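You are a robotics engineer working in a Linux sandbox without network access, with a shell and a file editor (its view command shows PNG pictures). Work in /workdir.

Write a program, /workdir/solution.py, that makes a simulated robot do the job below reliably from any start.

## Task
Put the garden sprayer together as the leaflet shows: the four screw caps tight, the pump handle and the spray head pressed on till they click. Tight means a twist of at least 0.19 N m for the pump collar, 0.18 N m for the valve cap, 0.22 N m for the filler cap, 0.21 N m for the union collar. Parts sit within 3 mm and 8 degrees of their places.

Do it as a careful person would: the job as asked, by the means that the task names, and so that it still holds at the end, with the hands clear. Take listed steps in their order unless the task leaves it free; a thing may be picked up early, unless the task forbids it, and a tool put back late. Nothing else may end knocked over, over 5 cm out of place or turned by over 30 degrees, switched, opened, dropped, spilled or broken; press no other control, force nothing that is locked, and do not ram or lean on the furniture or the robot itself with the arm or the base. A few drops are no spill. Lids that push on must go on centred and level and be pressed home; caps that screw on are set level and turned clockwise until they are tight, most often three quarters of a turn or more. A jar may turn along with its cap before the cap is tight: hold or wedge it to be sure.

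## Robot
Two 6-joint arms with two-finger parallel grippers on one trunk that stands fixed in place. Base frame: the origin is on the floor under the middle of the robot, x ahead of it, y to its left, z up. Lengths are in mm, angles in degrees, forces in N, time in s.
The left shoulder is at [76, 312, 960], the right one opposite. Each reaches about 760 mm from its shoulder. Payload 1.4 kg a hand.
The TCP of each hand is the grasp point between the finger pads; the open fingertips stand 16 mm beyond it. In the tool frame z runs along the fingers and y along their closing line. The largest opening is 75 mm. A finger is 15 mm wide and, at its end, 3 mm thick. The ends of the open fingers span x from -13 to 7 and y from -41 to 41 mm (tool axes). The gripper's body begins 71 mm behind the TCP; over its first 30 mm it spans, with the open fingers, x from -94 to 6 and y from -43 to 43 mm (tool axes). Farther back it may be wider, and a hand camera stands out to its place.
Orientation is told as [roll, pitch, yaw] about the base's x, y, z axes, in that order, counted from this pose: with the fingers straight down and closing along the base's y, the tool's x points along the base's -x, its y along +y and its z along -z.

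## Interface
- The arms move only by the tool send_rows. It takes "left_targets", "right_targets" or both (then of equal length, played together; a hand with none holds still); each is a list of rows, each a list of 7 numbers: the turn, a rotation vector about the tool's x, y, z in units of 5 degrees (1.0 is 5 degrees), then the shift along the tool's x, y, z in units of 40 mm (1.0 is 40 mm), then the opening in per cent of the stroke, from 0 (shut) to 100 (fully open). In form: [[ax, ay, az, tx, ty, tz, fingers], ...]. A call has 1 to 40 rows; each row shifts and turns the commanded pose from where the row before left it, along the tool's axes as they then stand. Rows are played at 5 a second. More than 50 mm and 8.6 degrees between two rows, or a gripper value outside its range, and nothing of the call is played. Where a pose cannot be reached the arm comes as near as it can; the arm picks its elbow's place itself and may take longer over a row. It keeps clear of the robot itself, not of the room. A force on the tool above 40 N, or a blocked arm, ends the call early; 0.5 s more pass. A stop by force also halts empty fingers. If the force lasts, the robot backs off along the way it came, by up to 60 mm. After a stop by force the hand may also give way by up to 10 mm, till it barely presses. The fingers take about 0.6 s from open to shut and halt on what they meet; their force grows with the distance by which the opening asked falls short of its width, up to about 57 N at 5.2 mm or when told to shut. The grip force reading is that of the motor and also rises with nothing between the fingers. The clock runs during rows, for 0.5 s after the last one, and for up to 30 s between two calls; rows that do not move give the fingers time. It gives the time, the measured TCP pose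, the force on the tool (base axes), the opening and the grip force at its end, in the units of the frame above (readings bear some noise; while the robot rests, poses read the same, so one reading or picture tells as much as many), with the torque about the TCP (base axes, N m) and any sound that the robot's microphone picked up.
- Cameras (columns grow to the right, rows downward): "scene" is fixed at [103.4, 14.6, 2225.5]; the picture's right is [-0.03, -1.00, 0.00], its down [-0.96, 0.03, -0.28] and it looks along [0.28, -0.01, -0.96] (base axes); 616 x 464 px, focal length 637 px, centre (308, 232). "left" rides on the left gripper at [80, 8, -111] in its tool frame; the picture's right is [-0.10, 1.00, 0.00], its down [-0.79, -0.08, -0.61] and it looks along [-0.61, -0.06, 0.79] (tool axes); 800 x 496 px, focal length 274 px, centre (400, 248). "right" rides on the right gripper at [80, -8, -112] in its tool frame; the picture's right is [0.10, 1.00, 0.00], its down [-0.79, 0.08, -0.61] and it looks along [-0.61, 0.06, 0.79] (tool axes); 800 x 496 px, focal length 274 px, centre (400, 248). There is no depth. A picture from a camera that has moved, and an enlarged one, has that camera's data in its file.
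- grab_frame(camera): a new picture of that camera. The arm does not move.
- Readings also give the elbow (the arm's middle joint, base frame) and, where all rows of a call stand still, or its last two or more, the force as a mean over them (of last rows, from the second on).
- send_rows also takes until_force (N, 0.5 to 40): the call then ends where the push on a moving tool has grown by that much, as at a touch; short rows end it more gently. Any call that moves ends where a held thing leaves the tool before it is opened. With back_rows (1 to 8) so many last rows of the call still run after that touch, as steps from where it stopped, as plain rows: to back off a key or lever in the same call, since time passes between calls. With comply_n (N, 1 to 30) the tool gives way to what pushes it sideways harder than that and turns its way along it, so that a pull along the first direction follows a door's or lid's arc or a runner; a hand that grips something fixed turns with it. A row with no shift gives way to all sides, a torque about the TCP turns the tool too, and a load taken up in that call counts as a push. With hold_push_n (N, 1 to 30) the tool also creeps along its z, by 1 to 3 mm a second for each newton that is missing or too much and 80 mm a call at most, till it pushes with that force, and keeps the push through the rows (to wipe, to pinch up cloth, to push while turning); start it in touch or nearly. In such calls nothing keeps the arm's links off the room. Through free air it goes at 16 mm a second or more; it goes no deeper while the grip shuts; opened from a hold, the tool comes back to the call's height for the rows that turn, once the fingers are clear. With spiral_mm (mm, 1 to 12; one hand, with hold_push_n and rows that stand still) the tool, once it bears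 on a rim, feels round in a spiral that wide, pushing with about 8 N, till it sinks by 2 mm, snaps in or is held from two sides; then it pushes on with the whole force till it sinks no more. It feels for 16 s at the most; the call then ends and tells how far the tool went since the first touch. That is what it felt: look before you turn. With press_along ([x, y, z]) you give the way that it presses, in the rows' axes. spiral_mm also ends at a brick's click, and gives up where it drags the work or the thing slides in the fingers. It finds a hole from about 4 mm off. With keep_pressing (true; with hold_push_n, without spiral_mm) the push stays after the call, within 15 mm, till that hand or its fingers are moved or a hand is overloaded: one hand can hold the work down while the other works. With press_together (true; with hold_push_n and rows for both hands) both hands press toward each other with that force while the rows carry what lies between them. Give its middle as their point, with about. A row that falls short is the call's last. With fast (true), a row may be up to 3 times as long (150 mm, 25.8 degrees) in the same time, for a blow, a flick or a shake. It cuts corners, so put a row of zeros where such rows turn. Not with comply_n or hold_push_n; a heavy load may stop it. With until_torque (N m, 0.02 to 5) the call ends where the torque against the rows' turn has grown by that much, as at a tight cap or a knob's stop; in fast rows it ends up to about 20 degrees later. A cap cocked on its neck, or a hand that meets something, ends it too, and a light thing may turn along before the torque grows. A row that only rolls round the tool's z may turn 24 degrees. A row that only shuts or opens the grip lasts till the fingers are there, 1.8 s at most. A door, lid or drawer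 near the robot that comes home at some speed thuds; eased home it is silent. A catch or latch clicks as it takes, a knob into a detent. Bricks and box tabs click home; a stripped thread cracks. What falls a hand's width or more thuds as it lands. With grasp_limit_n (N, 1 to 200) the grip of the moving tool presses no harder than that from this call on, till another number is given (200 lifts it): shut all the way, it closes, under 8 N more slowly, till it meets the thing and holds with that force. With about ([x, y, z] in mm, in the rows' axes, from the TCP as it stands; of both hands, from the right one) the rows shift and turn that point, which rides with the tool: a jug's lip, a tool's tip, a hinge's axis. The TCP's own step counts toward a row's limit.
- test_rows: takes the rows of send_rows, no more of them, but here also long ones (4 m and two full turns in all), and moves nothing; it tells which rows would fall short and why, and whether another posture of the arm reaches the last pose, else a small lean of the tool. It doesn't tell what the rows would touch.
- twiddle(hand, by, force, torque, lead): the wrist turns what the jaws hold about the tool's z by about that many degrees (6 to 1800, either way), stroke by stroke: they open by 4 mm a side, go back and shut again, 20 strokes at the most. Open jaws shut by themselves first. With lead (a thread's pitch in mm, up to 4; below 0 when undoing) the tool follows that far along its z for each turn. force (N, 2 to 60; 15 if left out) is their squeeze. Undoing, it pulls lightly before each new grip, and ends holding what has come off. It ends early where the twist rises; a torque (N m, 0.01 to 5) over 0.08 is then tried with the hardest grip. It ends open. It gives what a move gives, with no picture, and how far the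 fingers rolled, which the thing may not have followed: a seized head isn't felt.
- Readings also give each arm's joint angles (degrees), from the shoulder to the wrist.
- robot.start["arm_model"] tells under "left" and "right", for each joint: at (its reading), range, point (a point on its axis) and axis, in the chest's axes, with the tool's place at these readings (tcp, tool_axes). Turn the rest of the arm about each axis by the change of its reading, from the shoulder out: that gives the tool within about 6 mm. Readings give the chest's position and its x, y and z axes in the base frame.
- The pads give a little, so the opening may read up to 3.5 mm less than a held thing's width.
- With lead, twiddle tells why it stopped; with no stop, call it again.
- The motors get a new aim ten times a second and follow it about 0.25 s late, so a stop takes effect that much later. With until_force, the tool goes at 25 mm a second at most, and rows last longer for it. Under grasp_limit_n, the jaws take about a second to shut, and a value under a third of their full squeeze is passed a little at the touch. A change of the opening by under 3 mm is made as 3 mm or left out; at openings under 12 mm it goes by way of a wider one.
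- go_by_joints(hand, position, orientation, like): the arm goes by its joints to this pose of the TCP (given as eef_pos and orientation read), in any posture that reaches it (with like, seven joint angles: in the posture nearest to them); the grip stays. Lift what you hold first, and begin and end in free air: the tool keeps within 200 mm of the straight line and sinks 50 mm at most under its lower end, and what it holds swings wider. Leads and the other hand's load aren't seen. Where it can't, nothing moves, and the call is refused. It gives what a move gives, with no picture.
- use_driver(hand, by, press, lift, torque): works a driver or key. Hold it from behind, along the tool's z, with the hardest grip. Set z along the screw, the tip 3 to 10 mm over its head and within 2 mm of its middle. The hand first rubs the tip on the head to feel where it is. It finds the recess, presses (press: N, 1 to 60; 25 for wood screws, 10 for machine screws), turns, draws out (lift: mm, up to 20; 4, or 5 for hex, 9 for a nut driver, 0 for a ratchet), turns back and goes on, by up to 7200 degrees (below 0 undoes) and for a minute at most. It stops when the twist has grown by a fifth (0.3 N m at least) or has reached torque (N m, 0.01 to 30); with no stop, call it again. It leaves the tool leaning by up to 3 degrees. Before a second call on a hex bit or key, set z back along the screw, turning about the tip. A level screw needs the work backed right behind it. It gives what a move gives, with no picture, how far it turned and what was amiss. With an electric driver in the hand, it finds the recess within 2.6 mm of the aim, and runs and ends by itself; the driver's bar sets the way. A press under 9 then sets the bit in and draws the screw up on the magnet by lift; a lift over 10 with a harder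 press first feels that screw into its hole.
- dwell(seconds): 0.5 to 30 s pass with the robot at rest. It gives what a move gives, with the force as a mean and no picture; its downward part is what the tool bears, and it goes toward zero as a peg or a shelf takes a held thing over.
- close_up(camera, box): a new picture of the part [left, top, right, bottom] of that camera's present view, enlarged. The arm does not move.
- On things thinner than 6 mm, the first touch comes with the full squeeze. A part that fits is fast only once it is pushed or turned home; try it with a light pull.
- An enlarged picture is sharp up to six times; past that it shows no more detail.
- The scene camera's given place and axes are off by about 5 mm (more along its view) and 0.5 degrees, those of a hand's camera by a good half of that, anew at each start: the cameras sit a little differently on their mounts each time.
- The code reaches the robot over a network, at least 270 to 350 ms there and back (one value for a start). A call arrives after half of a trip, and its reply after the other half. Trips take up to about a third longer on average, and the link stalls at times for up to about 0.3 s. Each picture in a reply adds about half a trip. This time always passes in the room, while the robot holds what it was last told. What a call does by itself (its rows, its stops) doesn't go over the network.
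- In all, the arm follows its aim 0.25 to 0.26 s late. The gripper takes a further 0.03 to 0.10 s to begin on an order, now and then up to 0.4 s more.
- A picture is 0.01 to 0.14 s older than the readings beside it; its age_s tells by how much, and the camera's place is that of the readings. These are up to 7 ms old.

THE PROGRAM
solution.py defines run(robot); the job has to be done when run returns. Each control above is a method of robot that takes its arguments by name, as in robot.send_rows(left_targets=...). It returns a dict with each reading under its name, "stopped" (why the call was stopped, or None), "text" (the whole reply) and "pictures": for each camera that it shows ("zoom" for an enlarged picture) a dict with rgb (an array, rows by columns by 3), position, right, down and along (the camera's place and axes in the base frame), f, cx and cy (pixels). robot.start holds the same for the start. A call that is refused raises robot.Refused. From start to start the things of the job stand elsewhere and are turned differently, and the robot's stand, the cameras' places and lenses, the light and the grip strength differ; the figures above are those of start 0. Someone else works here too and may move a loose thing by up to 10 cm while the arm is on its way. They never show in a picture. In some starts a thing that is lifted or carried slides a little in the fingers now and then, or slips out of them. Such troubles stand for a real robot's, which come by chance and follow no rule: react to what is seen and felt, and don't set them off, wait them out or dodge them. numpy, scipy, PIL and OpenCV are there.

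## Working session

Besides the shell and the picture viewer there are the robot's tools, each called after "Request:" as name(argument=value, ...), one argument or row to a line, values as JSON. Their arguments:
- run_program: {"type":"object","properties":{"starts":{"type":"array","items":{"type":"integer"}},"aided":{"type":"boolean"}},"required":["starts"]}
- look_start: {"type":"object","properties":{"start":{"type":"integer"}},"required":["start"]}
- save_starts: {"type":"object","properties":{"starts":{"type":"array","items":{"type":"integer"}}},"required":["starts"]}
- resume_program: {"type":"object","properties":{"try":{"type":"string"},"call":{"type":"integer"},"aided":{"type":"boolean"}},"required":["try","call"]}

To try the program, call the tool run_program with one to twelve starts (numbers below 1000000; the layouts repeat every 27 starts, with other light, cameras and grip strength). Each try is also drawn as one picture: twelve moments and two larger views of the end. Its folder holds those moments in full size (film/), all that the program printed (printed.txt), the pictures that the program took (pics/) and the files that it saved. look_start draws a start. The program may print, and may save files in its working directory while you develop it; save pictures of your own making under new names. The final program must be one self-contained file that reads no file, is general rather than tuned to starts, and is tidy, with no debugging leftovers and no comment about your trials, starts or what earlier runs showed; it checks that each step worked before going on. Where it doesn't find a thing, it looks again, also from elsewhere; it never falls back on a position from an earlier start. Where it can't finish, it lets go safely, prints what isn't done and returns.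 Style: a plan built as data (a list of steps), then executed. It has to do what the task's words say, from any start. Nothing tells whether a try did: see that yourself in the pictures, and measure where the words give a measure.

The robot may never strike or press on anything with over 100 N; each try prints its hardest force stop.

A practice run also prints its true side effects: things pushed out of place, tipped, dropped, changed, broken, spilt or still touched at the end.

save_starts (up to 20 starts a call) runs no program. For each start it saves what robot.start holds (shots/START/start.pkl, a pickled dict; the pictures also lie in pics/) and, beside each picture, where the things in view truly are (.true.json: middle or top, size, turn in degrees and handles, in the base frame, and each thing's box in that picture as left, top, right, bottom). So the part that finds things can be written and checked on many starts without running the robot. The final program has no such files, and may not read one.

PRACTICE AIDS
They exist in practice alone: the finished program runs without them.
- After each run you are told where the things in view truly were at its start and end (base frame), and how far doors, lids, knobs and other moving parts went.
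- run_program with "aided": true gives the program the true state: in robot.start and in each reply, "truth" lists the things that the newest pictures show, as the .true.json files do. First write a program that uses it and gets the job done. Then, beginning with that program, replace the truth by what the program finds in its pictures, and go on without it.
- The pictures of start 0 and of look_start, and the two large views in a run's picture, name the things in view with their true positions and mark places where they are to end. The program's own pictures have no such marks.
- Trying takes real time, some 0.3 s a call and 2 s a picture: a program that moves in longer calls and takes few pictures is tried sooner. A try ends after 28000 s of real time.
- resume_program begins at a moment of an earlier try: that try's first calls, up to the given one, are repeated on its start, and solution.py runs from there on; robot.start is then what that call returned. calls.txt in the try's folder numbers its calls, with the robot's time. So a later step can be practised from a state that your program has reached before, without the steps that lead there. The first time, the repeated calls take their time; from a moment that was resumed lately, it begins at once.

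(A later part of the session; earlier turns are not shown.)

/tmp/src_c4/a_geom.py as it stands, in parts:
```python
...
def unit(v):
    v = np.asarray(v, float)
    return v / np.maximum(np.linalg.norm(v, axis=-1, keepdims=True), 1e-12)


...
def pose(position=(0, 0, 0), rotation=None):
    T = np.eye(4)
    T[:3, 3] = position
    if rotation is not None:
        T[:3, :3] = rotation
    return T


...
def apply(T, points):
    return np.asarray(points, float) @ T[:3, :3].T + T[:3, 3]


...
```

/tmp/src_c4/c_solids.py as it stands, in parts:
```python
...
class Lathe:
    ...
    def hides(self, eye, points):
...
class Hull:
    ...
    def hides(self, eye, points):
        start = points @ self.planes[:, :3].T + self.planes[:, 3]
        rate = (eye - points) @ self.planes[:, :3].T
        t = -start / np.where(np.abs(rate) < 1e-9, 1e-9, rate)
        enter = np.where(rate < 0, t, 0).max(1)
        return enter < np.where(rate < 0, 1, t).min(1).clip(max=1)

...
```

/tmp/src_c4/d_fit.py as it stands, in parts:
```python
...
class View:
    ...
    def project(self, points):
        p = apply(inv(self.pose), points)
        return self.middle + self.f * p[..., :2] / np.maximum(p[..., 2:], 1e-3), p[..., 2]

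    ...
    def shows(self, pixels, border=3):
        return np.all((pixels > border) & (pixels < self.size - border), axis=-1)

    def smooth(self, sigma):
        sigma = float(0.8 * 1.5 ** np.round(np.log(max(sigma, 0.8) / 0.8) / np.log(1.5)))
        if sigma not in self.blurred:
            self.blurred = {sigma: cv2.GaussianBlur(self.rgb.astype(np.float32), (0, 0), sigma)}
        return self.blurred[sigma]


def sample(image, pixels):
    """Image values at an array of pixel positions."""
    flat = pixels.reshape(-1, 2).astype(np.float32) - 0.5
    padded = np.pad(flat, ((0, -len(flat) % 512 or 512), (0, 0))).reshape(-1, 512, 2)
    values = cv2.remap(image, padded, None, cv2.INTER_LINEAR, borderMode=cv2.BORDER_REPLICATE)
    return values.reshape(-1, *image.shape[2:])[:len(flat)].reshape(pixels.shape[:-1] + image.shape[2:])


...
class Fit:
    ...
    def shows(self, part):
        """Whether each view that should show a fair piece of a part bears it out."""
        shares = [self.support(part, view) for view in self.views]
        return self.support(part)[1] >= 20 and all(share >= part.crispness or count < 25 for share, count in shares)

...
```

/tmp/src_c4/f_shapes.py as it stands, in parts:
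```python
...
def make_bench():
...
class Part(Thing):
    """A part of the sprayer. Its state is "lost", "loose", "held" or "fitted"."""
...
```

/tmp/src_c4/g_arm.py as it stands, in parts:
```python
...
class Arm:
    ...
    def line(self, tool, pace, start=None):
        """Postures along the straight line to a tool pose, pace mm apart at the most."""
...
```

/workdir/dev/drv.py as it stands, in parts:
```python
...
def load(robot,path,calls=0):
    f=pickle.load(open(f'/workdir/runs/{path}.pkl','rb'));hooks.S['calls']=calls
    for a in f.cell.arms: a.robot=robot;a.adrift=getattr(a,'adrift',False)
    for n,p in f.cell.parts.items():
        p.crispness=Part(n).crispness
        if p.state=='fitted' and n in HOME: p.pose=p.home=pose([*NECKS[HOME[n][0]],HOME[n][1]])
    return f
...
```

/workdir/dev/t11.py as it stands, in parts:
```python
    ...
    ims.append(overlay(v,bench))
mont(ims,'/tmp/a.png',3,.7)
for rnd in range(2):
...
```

Request:
run_program(
  starts=[54,58,59,64,71,72,73,75,76,77,78,80],
  aided=true,
)

```text
start 54: the program ran to its end; ended at 79 s after 32 calls; force stops 0; side effects: none; picture: runs/023_start54/film.png
truly, at the start (base frame, mm): neck seal middle [575.0, 109.0, 768.0], turned 79.0 degrees; pump barrel middle [739.0, 223.0, 808.0], turned 123.0 degrees; piston rod middle [660.0, 162.0, 832.0], turned -90.0 degrees; guide bush middle [502.0, 232.0, 770.0], turned 33.0 degrees; valve pin middle [418.0, 203.0, 786.0], turned 91.0 degrees; valve spring middle [450.0, 159.0, 772.0], turned 0.0 degrees; filler sieve middle [485.0, -95.0, 783.0], turned -20.0 degrees; dip tube middle [660.0, -223.0, 811.0], turned -90.0 degrees; brass riser middle [482.0, -204.0, 793.0], turned 161.0 degrees; pump collar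 middle [588.0, 219.0, 783.0], turned 137.0 degrees; pump handle middle [416.0, 310.0, 768.0], turned -24.0 degrees; valve cap middle [497.0, 161.0, 775.0], turned 3.0 degrees; filler cap middle [390.0, -270.0, 774.0], turned 97.0 degrees; union collar middle [396.0, -9.0, 778.0], turned 110.0 degrees; spray head middle [574.0, -357.0, 768.0], turned 132.0 degrees; green tube middle [481.0, -634.0, 754.0]
truly, at the end (base frame, mm): neck seal middle [575.0, 109.0, 768.0], turned 79.0 degrees; pump barrel middle [739.0, 223.0, 808.0], turned 123.0 degrees; piston rod middle [660.0, 162.0, 832.0], turned -90.0 degrees; guide bush middle [502.0, 232.0, 770.0], turned 33.0 degrees; valve pin middle [418.0, 203.0, 786.0], turned 91.0 degrees; valve spring middle [450.0, 159.0, 772.0], turned 0.0 degrees; filler sieve middle [485.0, -95.0, 783.0], turned -20.0 degrees; dip tube middle [660.0, -223.0, 811.0], turned -90.0 degrees; brass riser middle [482.0, -204.0, 793.0], turned 161.0 degrees; pump collar middle [588.0, 219.0, 783.0], turned 137.0 degrees; pump handle middle [416.0, 310.0, 768.0], turned -24.0 degrees; valve cap middle [497.0, 161.0, 775.0], turned 3.0 degrees; filler cap middle [390.0, -270.0, 774.0], turned 97.0 degrees; union collar middle [396.0, -9.0, 778.0], turned 110.0 degrees; spray head middle [574.0, -357.0, 768.0], turned 132.0 degrees; green tube middle [481.0, -634.0, 754.0]

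start 58: the program ran to its end; ended at 80 s after 32 calls; force stops 0; side effects: none; picture: runs/023_start58/film.png
truly, at the start (base frame, mm): neck seal middle [434.0, 192.0, 766.0], turned 82.0 degrees; pump barrel middle [544.0, 30.0, 808.0], turned 101.0 degrees; piston rod middle [610.0, 62.0, 832.0], turned -90.0 degrees; guide bush middle [367.0, -79.0, 770.0], turned -63.0 degrees; valve pin middle [367.0, -29.0, 786.0], turned -15.0 degrees; valve spring middle [392.0, 13.0, 772.0], turned 10.0 degrees; filler sieve middle [374.0, -238.0, 783.0], turned -114.0 degrees; dip tube middle [610.0, -323.0, 811.0], turned -90.0 degrees; brass riser middle [555.0, -284.0, 793.0], turned -98.0 degrees; pump collar middle [525.0, 132.0, 783.0], turned -90.0 degrees; pump handle middle [359.0, 72.0, 777.0], turned -54.0 degrees; valve cap middle [350.0, 136.0, 775.0], turned 92.0 degrees; filler cap middle [348.0, -296.0, 774.0], turned 91.0 degrees; union collar middle [436.0, -294.0, 778.0], turned 75.0 degrees; spray head middle [465.0, -451.0, 770.0], turned 111.0 degrees; sprayer tank middle [550.0, -133.0, 809.0], turned -90.0 degrees
truly, at the end (base frame, mm): neck seal middle [434.0, 192.0, 766.0], turned 82.0 degrees; pump barrel middle [544.0, 30.0, 808.0], turned 101.0 degrees; piston rod middle [610.0, 62.0, 832.0], turned -90.0 degrees; guide bush middle [367.0, -79.0, 770.0], turned -63.0 degrees; valve pin middle [367.0, -29.0, 786.0], turned -15.0 degrees; valve spring middle [392.0, 13.0, 772.0], turned 10.0 degrees; filler sieve middle [374.0, -238.0, 783.0], turned -114.0 degrees; dip tube middle [610.0, -323.0, 811.0], turned -90.0 degrees; brass riser middle [555.0, -284.0, 793.0], turned -98.0 degrees; pump collar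 middle [525.0, 132.0, 783.0], turned -90.0 degrees; pump handle middle [359.0, 72.0, 777.0], turned -54.0 degrees; valve cap middle [350.0, 136.0, 775.0], turned 92.0 degrees; filler cap middle [348.0, -296.0, 774.0], turned 91.0 degrees; union collar middle [436.0, -294.0, 778.0], turned 75.0 degrees; spray head middle [465.0, -451.0, 770.0], turned 111.0 degrees; sprayer tank middle [550.0, -133.0, 809.0], turned -90.0 degrees

start 59: the program ran to its end; ended at 77 s after 32 calls; force stops 0; side effects: none; picture: runs/023_start59/film.png
truly, at the start (base frame, mm): neck seal middle [350.0, 226.0, 768.0], turned -20.0 degrees; pump barrel middle [619.0, 334.0, 769.0], turned 170.0 degrees; piston rod middle [610.0, 162.0, 832.0], turned -90.0 degrees; guide bush middle [688.0, 229.0, 770.0], turned 161.0 degrees; valve pin middle [376.0, 6.0, 786.0], turned 15.0 degrees; valve spring middle [397.0, 185.0, 772.0], turned 108.0 degrees; filler sieve middle [353.0, -112.0, 783.0], turned -105.0 degrees; dip tube middle [610.0, -223.0, 811.0], turned -90.0 degrees; brass riser middle [591.0, -406.0, 758.0], turned -174.0 degrees; pump collar middle [502.0, 136.0, 783.0], turned 14.0 degrees; pump handle middle [442.0, 263.0, 777.0], turned -130.0 degrees; valve cap middle [449.0, 35.0, 775.0], turned 176.0 degrees; filler cap middle [556.0, -247.0, 774.0], turned 31.0 degrees; union collar middle [409.0, -124.0, 778.0], turned -150.0 degrees; spray head middle [415.0, -290.0, 773.0], turned 141.0 degrees; green tube middle [431.0, -634.0, 754.0]
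truly, at the end (base frame, mm): neck seal middle [350.0, 226.0, 768.0], turned -20.0 degrees; pump barrel middle [619.0, 334.0, 769.0], turned 170.0 degrees; piston rod middle [610.0, 162.0, 832.0], turned -90.0 degrees; guide bush middle [688.0, 229.0, 770.0], turned 161.0 degrees; valve pin middle [376.0, 6.0, 786.0], turned 15.0 degrees; valve spring middle [397.0, 185.0, 772.0], turned 108.0 degrees; filler sieve middle [353.0, -112.0, 783.0], turned -105.0 degrees; dip tube middle [610.0, -223.0, 811.0], turned -90.0 degrees; brass riser middle [591.0, -406.0, 758.0], turned -174.0 degrees; pump collar middle [502.0, 136.0, 783.0], turned 14.0 degrees; pump handle middle [442.0, 263.0, 777.0], turned -130.0 degrees; valve cap middle [449.0, 35.0, 775.0], turned 176.0 degrees; filler cap middle [556.0, -247.0, 774.0], turned 31.0 degrees; union collar middle [409.0, -124.0, 778.0], turned -150.0 degrees; spray head middle [415.0, -290.0, 773.0], turned 141.0 degrees; green tube middle [431.0, -634.0, 754.0]

start 64: the program ran to its end; ended at 88 s after 32 calls; force stops 0; side effects: none; picture: runs/023_start64/film.png
truly, at the start (base frame, mm): neck seal middle [279.0, 81.0, 766.0], turned -97.0 degrees; pump barrel middle [622.0, 331.0, 808.0], turned -157.0 degrees; piston rod middle [560.0, 212.0, 832.0], turned -90.0 degrees; guide bush middle [403.0, 162.0, 770.0], turned -100.0 degrees; valve pin middle [485.0, 150.0, 786.0], turned -140.0 degrees; valve spring middle [278.0, 249.0, 760.0], turned 68.0 degrees; filler sieve middle [469.0, -203.0, 783.0], turned -118.0 degrees; dip tube middle [560.0, -173.0, 811.0], turned -90.0 degrees; brass riser middle [444.0, -284.0, 793.0], turned 73.0 degrees; pump collar middle [383.0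, 350.0, 780.0], turned -167.0 degrees; pump handle middle [360.0, 270.0, 777.0], turned -7.0 degrees; valve cap middle [345.0, 192.0, 775.0], turned -90.0 degrees; filler cap middle [357.0, -267.0, 774.0], turned 89.0 degrees; union collar middle [453.0, -123.0, 778.0], turned 131.0 degrees; spray head middle [530.0, -312.0, 769.0], turned 167.0 degrees; sprayer tank middle [500.0, 17.0, 809.0], turned -90.0 degrees
truly, at the end (base frame, mm): neck seal middle [279.0, 81.0, 766.0], turned -97.0 degrees; pump barrel middle [622.0, 331.0, 808.0], turned -157.0 degrees; piston rod middle [560.0, 212.0, 832.0], turned -90.0 degrees; guide bush middle [403.0, 162.0, 770.0], turned -100.0 degrees; valve pin middle [485.0, 150.0, 786.0], turned -140.0 degrees; valve spring middle [278.0, 249.0, 760.0], turned 68.0 degrees; filler sieve middle [469.0, -203.0, 783.0], turned -118.0 degrees; dip tube middle [560.0, -173.0, 811.0], turned -90.0 degrees; brass riser middle [444.0, -284.0, 793.0], turned 73.0 degrees; pump collar middle [383.0, 350.0, 780.0], turned -167.0 degrees; pump handle middle [360.0, 270.0, 777.0], turned -7.0 degrees; valve cap middle [345.0, 192.0, 775.0], turned -90.0 degrees; filler cap middle [357.0, -267.0, 774.0], turned 89.0 degrees; union collar middle [453.0, -123.0, 778.0], turned 131.0 degrees; spray head middle [530.0, -312.0, 769.0], turned 167.0 degrees; green tube middle [381.0, -584.0, 754.0]

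start 71: the program ran to its end; ended at 83 s after 32 calls; force stops 0; side effects: none; picture: runs/023_start71/film.png
truly, at the start (base frame, mm): neck seal middle [446.0, 72.0, 768.0], turned -153.0 degrees; pump barrel middle [587.0, 290.0, 770.0], turned 2.0 degrees; piston rod middle [560.0, 112.0, 832.0], turned -90.0 degrees; guide bush middle [331.0, 211.0, 770.0], turned -141.0 degrees; valve pin middle [393.0, 5.0, 786.0], turned 111.0 degrees; valve spring middle [278.0, -95.0, 760.0], turned -40.0 degrees; filler sieve middle [322.0, -88.0, 783.0], turned 67.0 degrees; dip tube middle [560.0, -273.0, 811.0], turned -90.0 degrees; brass riser middle [608.0, -388.0, 793.0], turned 176.0 degrees; pump collar middle [417.0, 250.0, 780.0], turned 33.0 degrees; pump handle middle [311.0, 147.0, 777.0], turned 82.0 degrees; valve cap middle [291.0, -16.0, 775.0], turned -17.0 degrees; filler cap middle [434.0, -311.0, 774.0], turned 101.0 degrees; union collar middle [301.0, -186.0, 778.0], turned -77.0 degrees; spray head middle [326.0, -336.0, 773.0], turned -46.0 degrees; sprayer tank middle [500.0, -83.0, 809.0], turned -90.0 degrees
truly, at the end (base frame, mm): neck seal middle [446.0, 72.0, 768.0], turned -153.0 degrees; pump barrel middle [587.0, 290.0, 770.0], turned 2.0 degrees; piston rod middle [560.0, 112.0, 832.0], turned -90.0 degrees; guide bush middle [331.0, 211.0, 770.0], turned -141.0 degrees; valve pin middle [393.0, 5.0, 786.0], turned 111.0 degrees; valve spring middle [278.0, -95.0, 760.0], turned -40.0 degrees; filler sieve middle [322.0, -88.0, 783.0], turned 67.0 degrees; dip tube middle [560.0, -273.0, 811.0], turned -90.0 degrees; brass riser middle [608.0, -388.0, 793.0], turned 176.0 degrees; pump collar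 middle [417.0, 250.0, 780.0], turned 33.0 degrees; pump handle middle [311.0, 147.0, 777.0], turned 82.0 degrees; valve cap middle [291.0, -16.0, 775.0], turned -17.0 degrees; filler cap middle [434.0, -311.0, 774.0], turned 101.0 degrees; union collar middle [301.0, -186.0, 778.0], turned -77.0 degrees; spray head middle [326.0, -336.0, 773.0], turned -46.0 degrees; red tea towel middle [621.0, 524.0, 782.0], its own corners [[574.0, 654.0, 751.0], [604.0, 495.0, 751.0], [669.0, 471.0, 757.0], [638.0, 590.0, 815.0]], 14% lying open

start 72: the program ran to its end; ended at 85 s after 33 calls; force stops 0; side effects: none; picture: runs/023_start72/film.png
truly, at the start (base frame, mm): neck seal middle [392.0, 92.0, 768.0], turned -82.0 degrees; pump barrel middle [660.0, 282.0, 808.0], turned -90.0 degrees; piston rod middle [660.0, 212.0, 832.0], turned -90.0 degrees; guide bush middle [544.0, 163.0, 770.0], turned 146.0 degrees; valve pin middle [594.0, 153.0, 786.0], turned 107.0 degrees; valve spring middle [654.0, 344.0, 761.0], turned -65.0 degrees; filler sieve middle [395.0, -233.0, 783.0], turned 92.0 degrees; dip tube middle [660.0, -173.0, 811.0], turned -90.0 degrees; brass riser middle [494.0, -215.0, 793.0], turned -101.0 degrees; pump collar middle [527.0, 350.0, 780.0], turned 39.0 degrees; pump handle middle [393.0, 204.0, 777.0], turned 178.0 degrees; valve cap middle [439.0, 276.0, 775.0], turned -147.0 degrees; filler cap middle [415.0, -78.0, 774.0], turned -164.0 degrees; union collar middle [604.0, -160.0, 778.0], turned 54.0 degrees; spray head middle [559.0, -303.0, 768.0], turned -50.0 degrees; green tube middle [481.0, -584.0, 754.0]
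truly, at the end (base frame, mm): neck seal middle [392.0, 92.0, 768.0], turned -82.0 degrees; pump barrel middle [660.0, 282.0, 808.0], turned -90.0 degrees; piston rod middle [660.0, 212.0, 832.0], turned -90.0 degrees; guide bush middle [544.0, 163.0, 770.0], turned 146.0 degrees; valve pin middle [594.0, 153.0, 786.0], turned 107.0 degrees; valve spring middle [654.0, 344.0, 761.0], turned -65.0 degrees; filler sieve middle [395.0, -233.0, 783.0], turned 92.0 degrees; dip tube middle [660.0, -173.0, 811.0], turned -90.0 degrees; brass riser middle [494.0, -215.0, 793.0], turned -101.0 degrees; pump collar middle [527.0, 350.0, 780.0], turned 39.0 degrees; pump handle middle [393.0, 204.0, 777.0], turned 178.0 degrees; valve cap middle [439.0, 276.0, 775.0], turned -147.0 degrees; filler cap middle [415.0, -78.0, 774.0], turned -164.0 degrees; union collar middle [604.0, -160.0, 778.0], turned 54.0 degrees; spray head middle [559.0, -303.0, 768.0], turned -50.0 degrees; green tube middle [481.0, -584.0, 754.0]

start 73: the program ran to its end; ended at 80 s after 32 calls; force stops 0; side effects: none; picture: runs/023_start73/film.png
truly, at the start (base frame, mm): neck seal middle [465.0, 47.0, 768.0], turned -90.0 degrees; pump barrel middle [677.0, 169.0, 808.0], turned 144.0 degrees; piston rod middle [610.0, 62.0, 832.0], turned -90.0 degrees; guide bush middle [347.0, 141.0, 770.0], turned 121.0 degrees; valve pin middle [380.0, -92.0, 786.0], turned 177.0 degrees; valve spring middle [448.0, -30.0, 772.0], turned -153.0 degrees; filler sieve middle [451.0, -282.0, 783.0], turned -41.0 degrees; dip tube middle [610.0, -323.0, 811.0], turned -90.0 degrees; brass riser middle [534.0, -319.0, 793.0], turned 131.0 degrees; pump collar middle [525.0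, 132.0, 783.0], turned -90.0 degrees; pump handle middle [426.0, 257.0, 765.0], turned -45.0 degrees; valve cap middle [553.0, 21.0, 775.0], turned -4.0 degrees; filler cap middle [413.0, -345.0, 774.0], turned 89.0 degrees; union collar middle [339.0, -366.0, 778.0], turned -25.0 degrees; spray head middle [514.0, -398.0, 773.0], turned -31.0 degrees; sprayer tank middle [550.0, -133.0, 809.0], turned -90.0 degrees
truly, at the end (base frame, mm): neck seal middle [465.0, 47.0, 768.0], turned -90.0 degrees; pump barrel middle [677.0, 169.0, 808.0], turned 144.0 degrees; piston rod middle [610.0, 62.0, 832.0], turned -90.0 degrees; guide bush middle [347.0, 141.0, 770.0], turned 121.0 degrees; valve pin middle [380.0, -92.0, 786.0], turned 177.0 degrees; valve spring middle [448.0, -30.0, 772.0], turned -153.0 degrees; filler sieve middle [451.0, -282.0, 783.0], turned -41.0 degrees; dip tube middle [610.0, -323.0, 811.0], turned -90.0 degrees; brass riser middle [534.0, -319.0, 793.0], turned 131.0 degrees; pump collar middle [525.0, 132.0, 783.0], turned -90.0 degrees; pump handle middle [426.0, 257.0, 765.0], turned -45.0 degrees; valve cap middle [553.0, 21.0, 775.0], turned -4.0 degrees; filler cap middle [413.0, -345.0, 774.0], turned 89.0 degrees; union collar middle [339.0, -366.0, 778.0], turned -25.0 degrees; spray head middle [514.0, -398.0, 773.0], turned -31.0 degrees; sprayer tank middle [550.0, -133.0, 809.0], turned -90.0 degrees

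start 75: the program ran to its end; ended at 83 s after 32 calls; force stops 0; side effects: none; picture: runs/023_start75/film.png
truly, at the start (base frame, mm): neck seal middle [346.0, 149.0, 768.0], turned -86.0 degrees; pump barrel middle [642.0, 236.0, 770.0], turned 178.0 degrees; piston rod middle [610.0, 62.0, 832.0], turned -90.0 degrees; guide bush middle [443.0, 182.0, 770.0], turned -44.0 degrees; valve pin middle [534.0, -5.0, 786.0], turned 11.0 degrees; valve spring middle [403.0, 51.0, 772.0], turned -24.0 degrees; filler sieve middle [384.0, -153.0, 783.0], turned 168.0 degrees; dip tube middle [610.0, -323.0, 811.0], turned -90.0 degrees; brass riser middle [440.0, -395.0, 793.0], turned 152.0 degrees; pump collar middle [506.0, 89.0, 783.0], turned -121.0 degrees; pump handle middle [353.0, -80.0, 777.0], turned -163.0 degrees; valve cap middle [346.0, 38.0, 775.0], turned 43.0 degrees; filler cap middle [375.0, -224.0, 774.0], turned 127.0 degrees; union collar middle [446.0, -121.0, 778.0], turned 114.0 degrees; spray head middle [536.0, -466.0, 767.0], turned 147.0 degrees; green tube middle [431.0, -734.0, 754.0]
truly, at the end (base frame, mm): neck seal middle [346.0, 149.0, 768.0], turned -86.0 degrees; pump barrel middle [642.0, 236.0, 770.0], turned 178.0 degrees; piston rod middle [610.0, 62.0, 832.0], turned -90.0 degrees; guide bush middle [443.0, 182.0, 770.0], turned -44.0 degrees; valve pin middle [534.0, -5.0, 786.0], turned 11.0 degrees; valve spring middle [403.0, 51.0, 772.0], turned -24.0 degrees; filler sieve middle [384.0, -153.0, 783.0], turned 168.0 degrees; dip tube middle [610.0, -323.0, 811.0], turned -90.0 degrees; brass riser middle [440.0, -395.0, 793.0], turned 152.0 degrees; pump collar middle [506.0, 89.0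, 783.0], turned -121.0 degrees; pump handle middle [353.0, -80.0, 777.0], turned -163.0 degrees; valve cap middle [346.0, 38.0, 775.0], turned 43.0 degrees; filler cap middle [375.0, -224.0, 774.0], turned 127.0 degrees; union collar middle [446.0, -121.0, 778.0], turned 114.0 degrees; spray head middle [536.0, -466.0, 767.0], turned 147.0 degrees; sprayer tank middle [550.0, -133.0, 809.0], turned -90.0 degrees

start 76: the program ran to its end; ended at 75 s after 32 calls; force stops 0; side effects: none; picture: runs/023_start76/film.png
truly, at the start (base frame, mm): neck seal middle [379.0, 147.0, 768.0], turned 159.0 degrees; pump barrel middle [709.0, 133.0, 808.0], turned -55.0 degrees; piston rod middle [610.0, 62.0, 832.0], turned -90.0 degrees; guide bush middle [557.0, 22.0, 770.0], turned 134.0 degrees; valve pin middle [479.0, 71.0, 786.0], turned 23.0 degrees; valve spring middle [327.0, 113.0, 760.0], turned -89.0 degrees; filler sieve middle [372.0, -401.0, 783.0], turned 146.0 degrees; dip tube middle [610.0, -323.0, 811.0], turned -90.0 degrees; brass riser middle [559.0, -287.0, 793.0], turned -33.0 degrees; pump collar middle [368.0, -94.0, 783.0], turned 66.0 degrees; pump handle middle [440.0, 132.0, 777.0], turned -90.0 degrees; valve cap middle [380.0, 36.0, 775.0], turned 33.0 degrees; filler cap middle [360.0, -214.0, 774.0], turned -144.0 degrees; union collar middle [451.0, -322.0, 778.0], turned -26.0 degrees; spray head middle [478.0, -387.0, 773.0], turned 16.0 degrees; green tube middle [431.0, -734.0, 754.0]
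truly, at the end (base frame, mm): neck seal middle [379.0, 147.0, 768.0], turned 159.0 degrees; pump barrel middle [709.0, 133.0, 808.0], turned -55.0 degrees; piston rod middle [610.0, 62.0, 832.0], turned -90.0 degrees; guide bush middle [557.0, 22.0, 770.0], turned 134.0 degrees; valve pin middle [479.0, 71.0, 786.0], turned 23.0 degrees; valve spring middle [327.0, 113.0, 760.0], turned -89.0 degrees; filler sieve middle [372.0, -401.0, 783.0], turned 146.0 degrees; dip tube middle [610.0, -323.0, 811.0], turned -90.0 degrees; brass riser middle [559.0, -287.0, 793.0], turned -33.0 degrees; pump collar middle [368.0, -94.0, 783.0], turned 66.0 degrees; pump handle middle [440.0, 132.0, 777.0], turned -90.0 degrees; valve cap middle [380.0, 36.0, 775.0], turned 33.0 degrees; filler cap middle [360.0, -214.0, 774.0], turned -144.0 degrees; union collar middle [451.0, -322.0, 778.0], turned -26.0 degrees; spray head middle [478.0, -387.0, 773.0], turned 16.0 degrees; sprayer tank middle [550.0, -133.0, 809.0], turned -90.0 degrees

start 77: the program ran to its end; ended at 86 s after 32 calls; force stops 0; side effects: none; picture: runs/023_start77/film.png
truly, at the start (base frame, mm): neck seal middle [289.0, 202.0, 768.0], turned -76.0 degrees; pump barrel middle [608.0, 298.0, 808.0], turned 22.0 degrees; piston rod middle [560.0, 212.0, 832.0], turned -90.0 degrees; guide bush middle [531.0, 158.0, 770.0], turned 175.0 degrees; valve pin middle [390.0, 248.0, 786.0], turned 153.0 degrees; valve spring middle [278.0, 97.0, 760.0], turned -167.0 degrees; filler sieve middle [306.0, -103.0, 783.0], turned 4.0 degrees; dip tube middle [560.0, -173.0, 811.0], turned -90.0 degrees; brass riser middle [555.0, -360.0, 758.0], turned 153.0 degrees; pump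 collar middle [477.0, 321.0, 783.0], turned -19.0 degrees; pump handle middle [341.0, 280.0, 777.0], turned 99.0 degrees; valve cap middle [386.0, 58.0, 775.0], turned -115.0 degrees; filler cap middle [424.0, -297.0, 774.0], turned -19.0 degrees; union collar middle [401.0, -238.0, 778.0], turned -177.0 degrees; spray head middle [613.0, -324.0, 767.0], turned -23.0 degrees; green tube middle [381.0, -584.0, 754.0]
truly, at the end (base frame, mm): neck seal middle [289.0, 202.0, 768.0], turned -76.0 degrees; pump barrel middle [608.0, 298.0, 808.0], turned 22.0 degrees; piston rod middle [560.0, 212.0, 832.0], turned -90.0 degrees; guide bush middle [531.0, 158.0, 770.0], turned 175.0 degrees; valve pin middle [390.0, 248.0, 786.0], turned 153.0 degrees; valve spring middle [278.0, 97.0, 760.0], turned -167.0 degrees; filler sieve middle [306.0, -103.0, 783.0], turned 4.0 degrees; dip tube middle [560.0, -173.0, 811.0], turned -90.0 degrees; brass riser middle [555.0, -360.0, 758.0], turned 153.0 degrees; pump collar middle [477.0, 321.0, 783.0], turned -19.0 degrees; pump handle middle [341.0, 280.0, 777.0], turned 99.0 degrees; valve cap middle [386.0, 58.0, 775.0], turned -115.0 degrees; filler cap middle [424.0, -297.0, 774.0], turned -19.0 degrees; union collar middle [401.0, -238.0, 778.0], turned -177.0 degrees; spray head middle [613.0, -324.0, 767.0], turned -23.0 degrees; green tube middle [381.0, -584.0, 754.0]

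start 78: the program ran to its end; ended at 78 s after 32 calls; force stops 0; side effects: none; picture: runs/023_start78/film.png
truly, at the start (base frame, mm): neck seal middle [512.0, 164.0, 768.0], turned -63.0 degrees; pump barrel middle [656.0, 295.0, 808.0], turned 113.0 degrees; piston rod middle [610.0, 212.0, 832.0], turned -90.0 degrees; guide bush middle [359.0, 73.0, 770.0], turned -149.0 degrees; valve pin middle [525.0, 380.0, 755.0], turned 30.0 degrees; valve spring middle [358.0, 130.0, 772.0], turned -19.0 degrees; filler sieve middle [547.0, -194.0, 783.0], turned 173.0 degrees; dip tube middle [610.0, -173.0, 811.0], turned -90.0 degrees; brass riser middle [459.0, -178.0, 793.0], turned 120.0 degrees; pump collar middle [493.0, 261.0, 783.0], turned 61.0 degrees; pump handle middle [382.0, 268.0, 777.0], turned -70.0 degrees; valve cap middle [347.0, 175.0, 775.0], turned 168.0 degrees; filler cap middle [402.0, -5.0, 774.0], turned -142.0 degrees; union collar middle [499.0, -128.0, 778.0], turned 86.0 degrees; spray head middle [550.0, -304.0, 767.0], turned 58.0 degrees; green tube middle [431.0, -584.0, 754.0]
truly, at the end (base frame, mm): neck seal middle [512.0, 164.0, 768.0], turned -63.0 degrees; pump barrel middle [656.0, 295.0, 808.0], turned 113.0 degrees; piston rod middle [610.0, 212.0, 832.0], turned -90.0 degrees; guide bush middle [359.0, 73.0, 770.0], turned -149.0 degrees; valve pin middle [525.0, 380.0, 755.0], turned 30.0 degrees; valve spring middle [358.0, 130.0, 772.0], turned -19.0 degrees; filler sieve middle [547.0, -194.0, 783.0], turned 173.0 degrees; dip tube middle [610.0, -173.0, 811.0], turned -90.0 degrees; brass riser middle [459.0, -178.0, 793.0], turned 120.0 degrees; pump collar middle [493.0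, 261.0, 783.0], turned 61.0 degrees; pump handle middle [382.0, 268.0, 777.0], turned -70.0 degrees; valve cap middle [347.0, 175.0, 775.0], turned 168.0 degrees; filler cap middle [402.0, -5.0, 774.0], turned -142.0 degrees; union collar middle [499.0, -128.0, 778.0], turned 86.0 degrees; spray head middle [550.0, -304.0, 767.0], turned 58.0 degrees; green tube middle [431.0, -584.0, 754.0]

start 80: the program ran to its end; ended at 118 s after 46 calls; force stops 0; side effects: none; picture: runs/023_start80/film.png
truly, at the start (base frame, mm): neck seal middle [415.0, 197.0, 768.0], turned -90.0 degrees; pump barrel middle [626.0, 318.0, 808.0], turned 133.0 degrees; piston rod middle [560.0, 212.0, 832.0], turned -90.0 degrees; guide bush middle [511.0, 220.0, 770.0], turned 178.0 degrees; valve pin middle [304.0, 183.0, 786.0], turned -10.0 degrees; valve spring middle [293.0, 257.0, 772.0], turned -79.0 degrees; filler sieve middle [391.0, 1.0, 783.0], turned 36.0 degrees; dip tube middle [560.0, -173.0, 811.0], turned -90.0 degrees; brass riser middle [407.0, -177.0, 793.0], turned 149.0 degrees; pump collar middle [458.0, 300.0, 783.0], turned -104.0 degrees; pump handle middle [362.0, 280.0, 777.0], turned -74.0 degrees; valve cap middle [319.0, 370.0, 765.0], turned 7.0 degrees; filler cap middle [334.0, -213.0, 774.0], turned -15.0 degrees; union collar middle [496.0, -132.0, 778.0], turned -41.0 degrees; spray head middle [485.0, -236.0, 773.0], turned 127.0 degrees; sprayer tank middle [500.0, 17.0, 809.0], turned -90.0 degrees
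truly, at the end (base frame, mm): neck seal middle [415.0, 197.0, 768.0], turned -90.0 degrees; pump barrel middle [626.0, 318.0, 808.0], turned 133.0 degrees; piston rod middle [560.0, 212.0, 832.0], turned -90.0 degrees; guide bush middle [511.0, 220.0, 770.0], turned 178.0 degrees; valve pin middle [304.0, 183.0, 786.0], turned -10.0 degrees; valve spring middle [293.0, 257.0, 772.0], turned -79.0 degrees; filler sieve middle [391.0, 1.0, 783.0], turned 36.0 degrees; dip tube middle [560.0, -173.0, 811.0], turned -90.0 degrees; brass riser middle [407.0, -177.0, 793.0], turned 149.0 degrees; pump collar middle [458.0, 300.0, 783.0], turned -104.0 degrees; pump handle middle [362.0, 280.0, 777.0], turned -74.0 degrees; valve cap middle [319.0, 370.0, 765.0], turned 7.0 degrees; filler cap middle [334.0, -213.0, 774.0], turned -15.0 degrees; union collar middle [496.0, -132.0, 778.0], turned -41.0 degrees; spray head middle [485.0, -236.0, 773.0], turned 127.0 degrees; green tube middle [381.0, -584.0, 754.0]
```

```bash
cd /workdir; grep -h "calibrate\|orient\|TEXT\|fingers" runs/023_start80/log.txt | cut -c1-260 | head -30; grep -h "orient" runs/023_*/log.txt | awk '{print $6,$7}' | tr -d '(,' | sort -n | cut -c1-4 | tr '\n' ' '; cat > dev/sv.py <<'E'
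import sys,pickle; sys.path.insert(0,'/workdir/dev')
from drv import *
def data(s):
    import glob
    D=pickle.load(open(glob.glob('/workdir/runs/02[3-5]_start%d/data.pkl'%s)[0],'rb'))
    t=D['truth'];D['tank']=(np.array(t['piston rod']['centre'])-[60,195,0])*[1,1,0];return D
if __name__=='__main__':
    D=data(int(sys.argv[1]));ims=[cv2.resize(v.rgb,(600,372),interpolation=cv2.INTER_AREA) for v in D['views']];ims+=[0*ims[0]]*(-len(ims)%3)
    cv2.imwrite('/tmp/a.jpg',np.vstack([np.hstack(ims[i:i+3]) for i in range(0,len(ims),3)])[...,::-1],[1,90])
E
python dev/sv.py 64
```

```text
[  15   6 c6] fingers (0.9816176470588235, 272) [ 2.18 -1.66  2.58]
[  17   7 c7] calibrate left (0.7860780984719864, 589) [10.1   4.07]
[  20   8 c9] calibrate left (0.8376068376068376, 585) [1.01 0.59]
[  26   9 c11] calibrate left (0.8064516129032258, 651) [2.08 0.29]
[  29   9 c13]   orient left (0.7204030226700252, 397) (1.0660744992124829, 0.36842097430490817)
[  32   9 c15]   orient left (0.8676470588235294, 204) (1.3239250449780304, 0.5736772340547339)
[  35   9 c17]   orient left (0.7947761194029851, 268) (2.0101375084311957, 0.045758207625301875)
[  39   9 c20] fingers (0.5592592592592592, 270) [-2.5  -0.58  7.98]
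[  41  10 c21] calibrate right (0.7682119205298014, 604) [4.89 2.25]
[  44  10 c23] fingers (0.5239852398523985, 271) [-1.45 -1.49  7.46]
[  47  10 c24] calibrate right (0.7967213114754098, 610) [13.42  0.33]
[  50  10 c26] fingers (0.5592592592592592, 270) [-2.34 -0.78  7.72]
[  53  11 c27] calibrate right (0.7806451612903226, 620) [3.41 0.49]
[  55  11 c29] fingers (0.5419847328244275, 262) [-4.21 -0.12 11.29]
[  59  12 c30] calibrate right (0.8206039076376554, 563) [0.68 0.12]
[  62  12 c32] fingers (0.6268656716417911, 268) [-2.98 -0.47  8.71]
[  64  13 c33] calibrate right (0.7669421487603306, 605) [1.94 0.06]
[  66  13 c35] fingers (0.6113207547169811, 265) [-3.66 -0.18  9.62]
[  67  13 c36] calibrate right (0.7784946236559139, 465) [0.99 0.14]
[  71  13 c38] fingers (0.9889705882352942, 272) [ 6.4  -3.29 -4.86]
[  72  14 c39] calibrate right (0.7988505747126436, 522) [1.34 0.35]
[  74  14 c41]   orient right (0.7875354107648725, 353) (1.4784094822621159, 0.2450120782537739)
[  76  14 c43]   orient right (0.7286063569682152, 409) (1.4951273733843162, 0.33148473696420533)
[  78  14 c45]   orient right (0.8197879858657244, 283) (2.091705498113514, 0.23730556680689383)
left left left left left left left left left left left left left left left left left left left left left left left left left left left left left left left left left left left left righ righ righ righ righ righ righ righ righ righ righ righ righ righ righ righ righ righ righ righ righ righ righ righ righ righ righ righ righ righ righ righ righ righ righ righ 
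```

View /tmp/a.jpg

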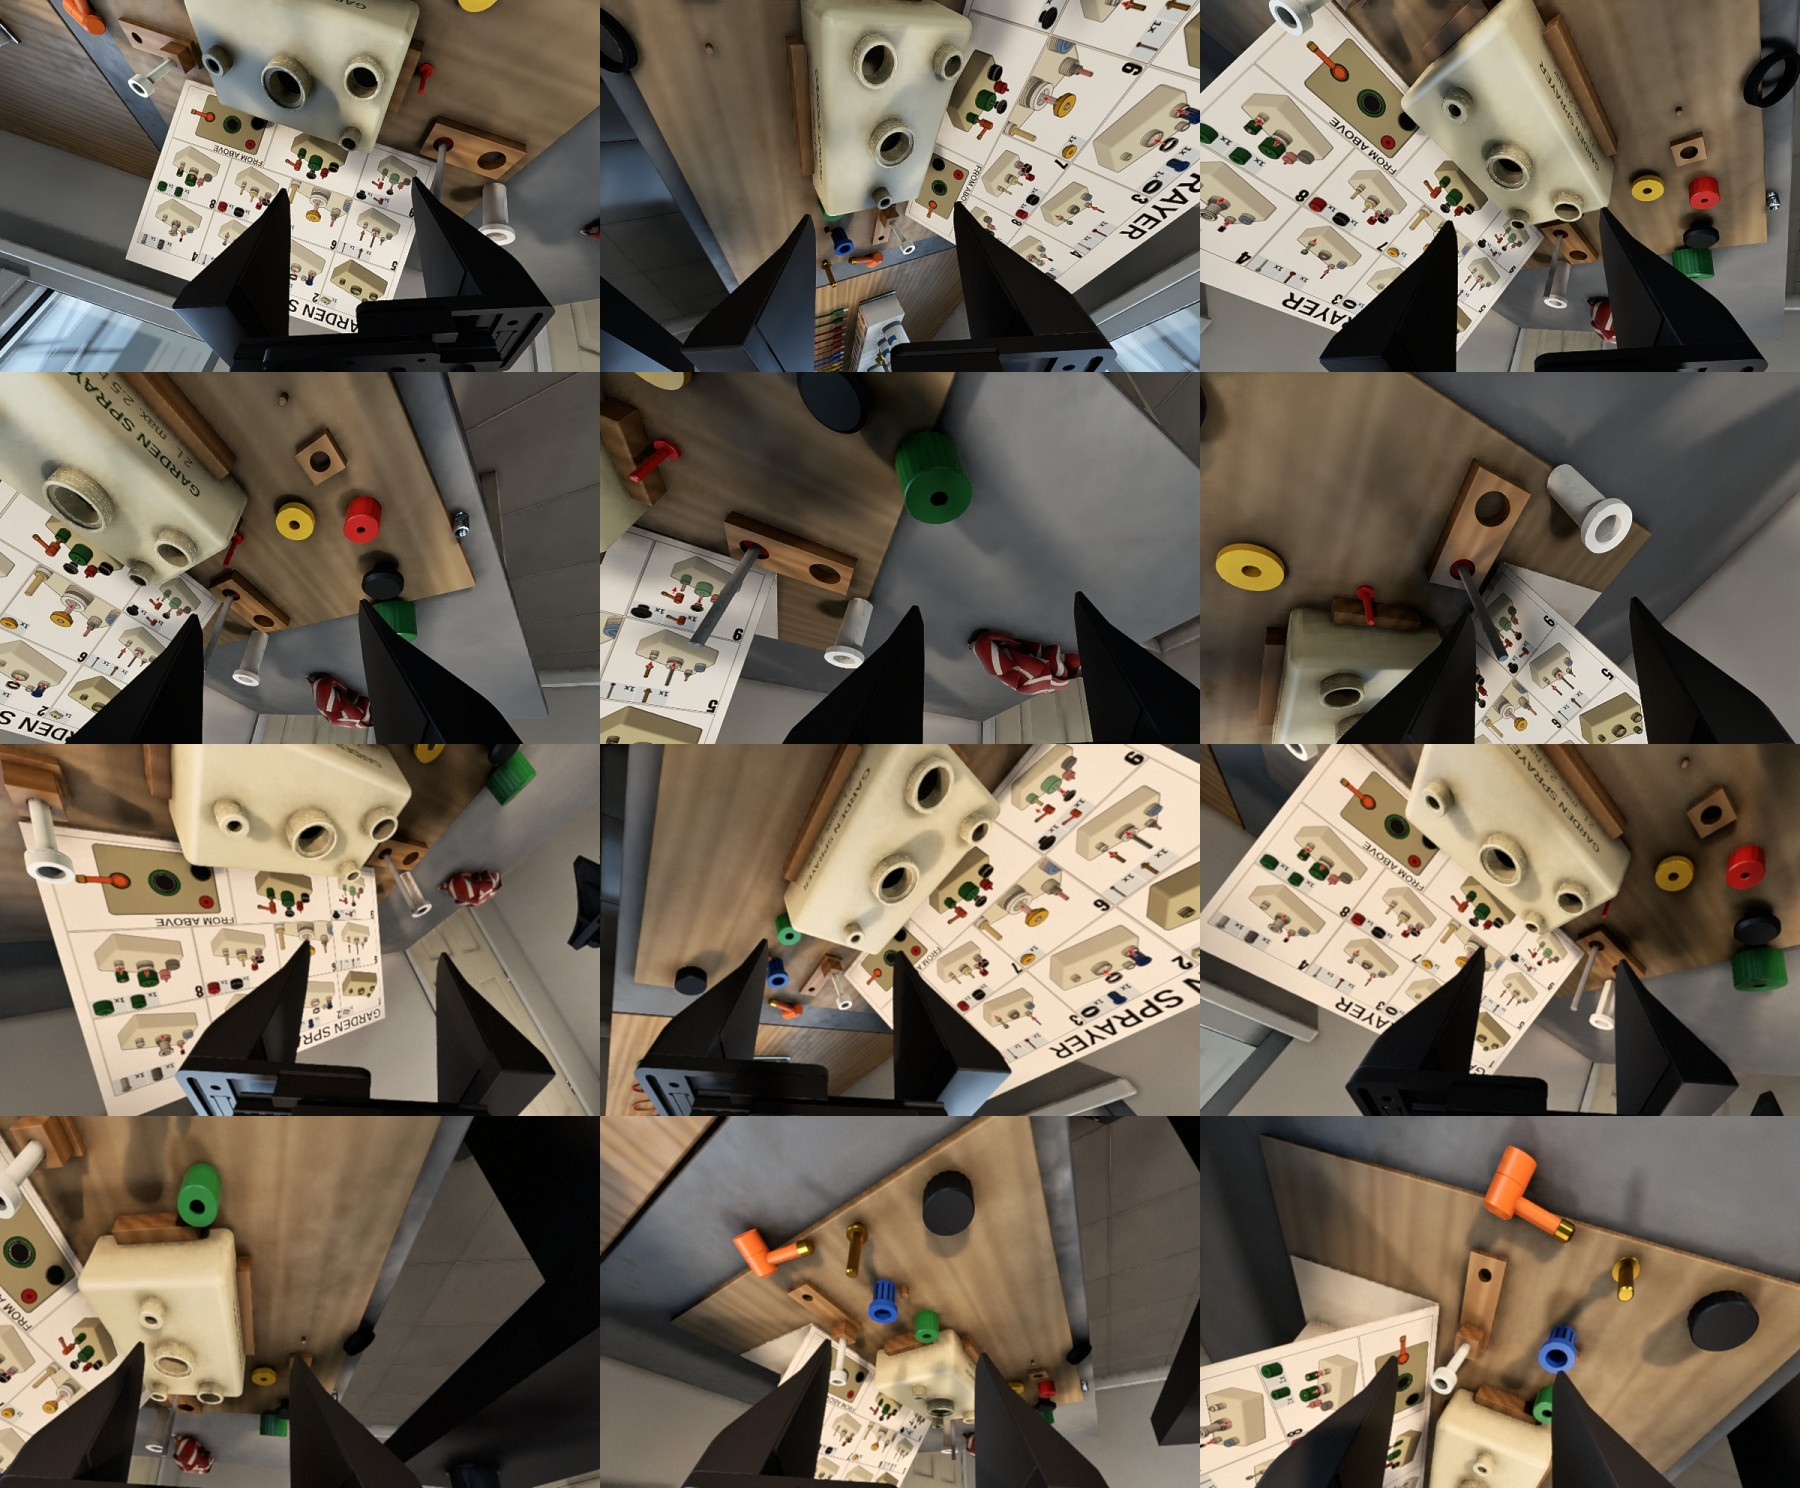

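```bash
cd /workdir; cat > dev/col.py <<'E'
from sv import *
ST=[54,58,59,64,71,72,73,75,76,77,78,80]
CL={'sieve':'blue','seal':'black','pin':'red','dip tube':'white','spring':'steel','barrel':'white','riser':'brass','rod':'grey','bush':'yellow','filler cap':'black','valve cap':'red','union collar':'green','pump collar':'green','handle':'black'}
out={}
bench=make_bench()
g=np.stack(np.meshgrid(np.arange(-235,200,9.),np.arange(-450,450,9.)),-1).reshape(-1,2)
onb=(g[:,0]>BOARD_X[0])&(np.abs(g[:,1])<319)
G=np.column_stack([g,np.where(onb,BOARD,TABLE)+1])
def vis(v,P,things):
    px,d=v.project(P);k=v.shows(px)&(d>30)
    for t in things+v.blinds: k[k]&=~t.hides(v.eye,P[k])
    return px,k
refs=[]
for s in ST:
    D=data(s);parts=[]
    for n in CL:
        t=D['truth'][NAME.get(n,n)];p=Part(n)
        if t['tilt']>3: continue
        p.pose=pose(np.array(t['centre'])-D['tank']-p.middle);parts.append(p)
    for v in D['views']:
        px,k=vis(v,G,bench+parts)
        L=np.log(v.smooth(0.8)+8)
        if (k&onb).sum()<30: print('few',s);continue
        ref=np.median(sample(L,px[k&onb]),0);refs.append(ref)
        out.setdefault('board',[]).append(sample(L,px[k&onb])-ref)
        if (k&~onb).any(): out.setdefault('table',[]).append(sample(L,px[k&~onb])-ref)
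        for p in parts:
            P=apply(p.pose,p.skin);P=P[P[:,2]>p.pose[2,3]+(25 if p.name in('rod','dip tube') else 1)];P=P+0.5*unit(v.eye-P)
            px,k=vis(v,P,bench+parts)
            if k.sum()<10: continue
            m=np.zeros(v.rgb.shape[:2],'u1');cv2.fillConvexPoly(m,cv2.convexHull(px[k].astype('i4')),1)
            c=v.project(p.centre)[0];q=px[k]+(c-px[k])*(0.15 if p.name not in('seal',) else 0.03)
            out.setdefault(CL[p.name],[]).append((sample(L,q)-ref)[np.random.randint(len(q),size=60)])
out={k:np.concatenate(v) for k,v in out.items()};pickle.dump(out,open('/tmp/col.pkl','wb'))
print(np.percentile(np.exp(refs),[0,50,100],axis=0))
im=np.full((1500,1600,3),255,'u1')
for i,(k,v) in enumerate(out.items()):
    u,w,l=v[:,0]-v[:,1],v[:,2]-v[:,1],v.mean(1);print(k,len(v),np.percentile([u,w,l],[10,50,90],axis=1).T.ravel())
    ox,oy=i%3*530,i//3*375;j=np.random.randint(len(v),size=6000)
    for a,b,x0 in((u,w,0),(l,w,265)):
        x=np.clip(a[j]*55+130,0,260).astype(int)+ox+x0;y=np.clip(180-b[j]*80,0,370).astype(int)+oy;im[y,x]=np.clip(np.exp(v[j]+np.median(refs,0))*.8,0,200)[:,::-1]
        cv2.line(im,(ox+x0+130,oy),(ox+x0+130,oy+370),(200,200,200));cv2.line(im,(ox+x0,oy+180),(ox+x0+260,oy+180),(200,200,200))
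    cv2.putText(im,k,(ox+5,oy+20),0,.7,(0,0,0),1)
cv2.imwrite('/tmp/a.png',im)
E
cd dev; python col.py
```

```text
[[ 65.32  50.77  34.97]
 [133.3  108.32  82.82]
 [191.37 158.14 124.05]]
board 112428 [-0.07 -0.01  0.06 -0.08  0.    0.09 -0.63  0.    0.23]
table 67442 [-0.24 -0.17 -0.03  0.06  0.27  0.34 -0.4   0.07  0.42]
blue 4260 [-0.91 -0.63 -0.29  0.72  0.96  1.38 -1.96 -1.   -0.04]
white 10380 [-0.21 -0.15 -0.07  0.08  0.2   0.29 -0.24  0.27  0.73]
brass 3720 [-0.05  0.23  0.46 -1.11 -0.71 -0.18 -1.36 -0.87  0.23]
black 10560 [-0.28 -0.16 -0.01  0.11  0.28  0.4  -2.34 -1.26 -0.59]
steel 2640 [-0.27 -0.16  0.01  0.07  0.26  0.37 -1.12 -0.37  0.34]
grey 6300 [-0.2  -0.12 -0.04  0.11  0.21  0.3  -0.76 -0.38  0.12]
yellow 4440 [-0.08 -0.    0.17 -1.06 -0.74 -0.39 -0.72  0.24  0.54]
red 7320 [ 0.49  1.16  1.55 -0.06  0.14  0.27 -1.52 -0.72 -0.1 ]
green 8040 [-1.19 -0.99 -0.62 -0.68 -0.37 -0.01 -1.74 -0.62 -0.04]
```

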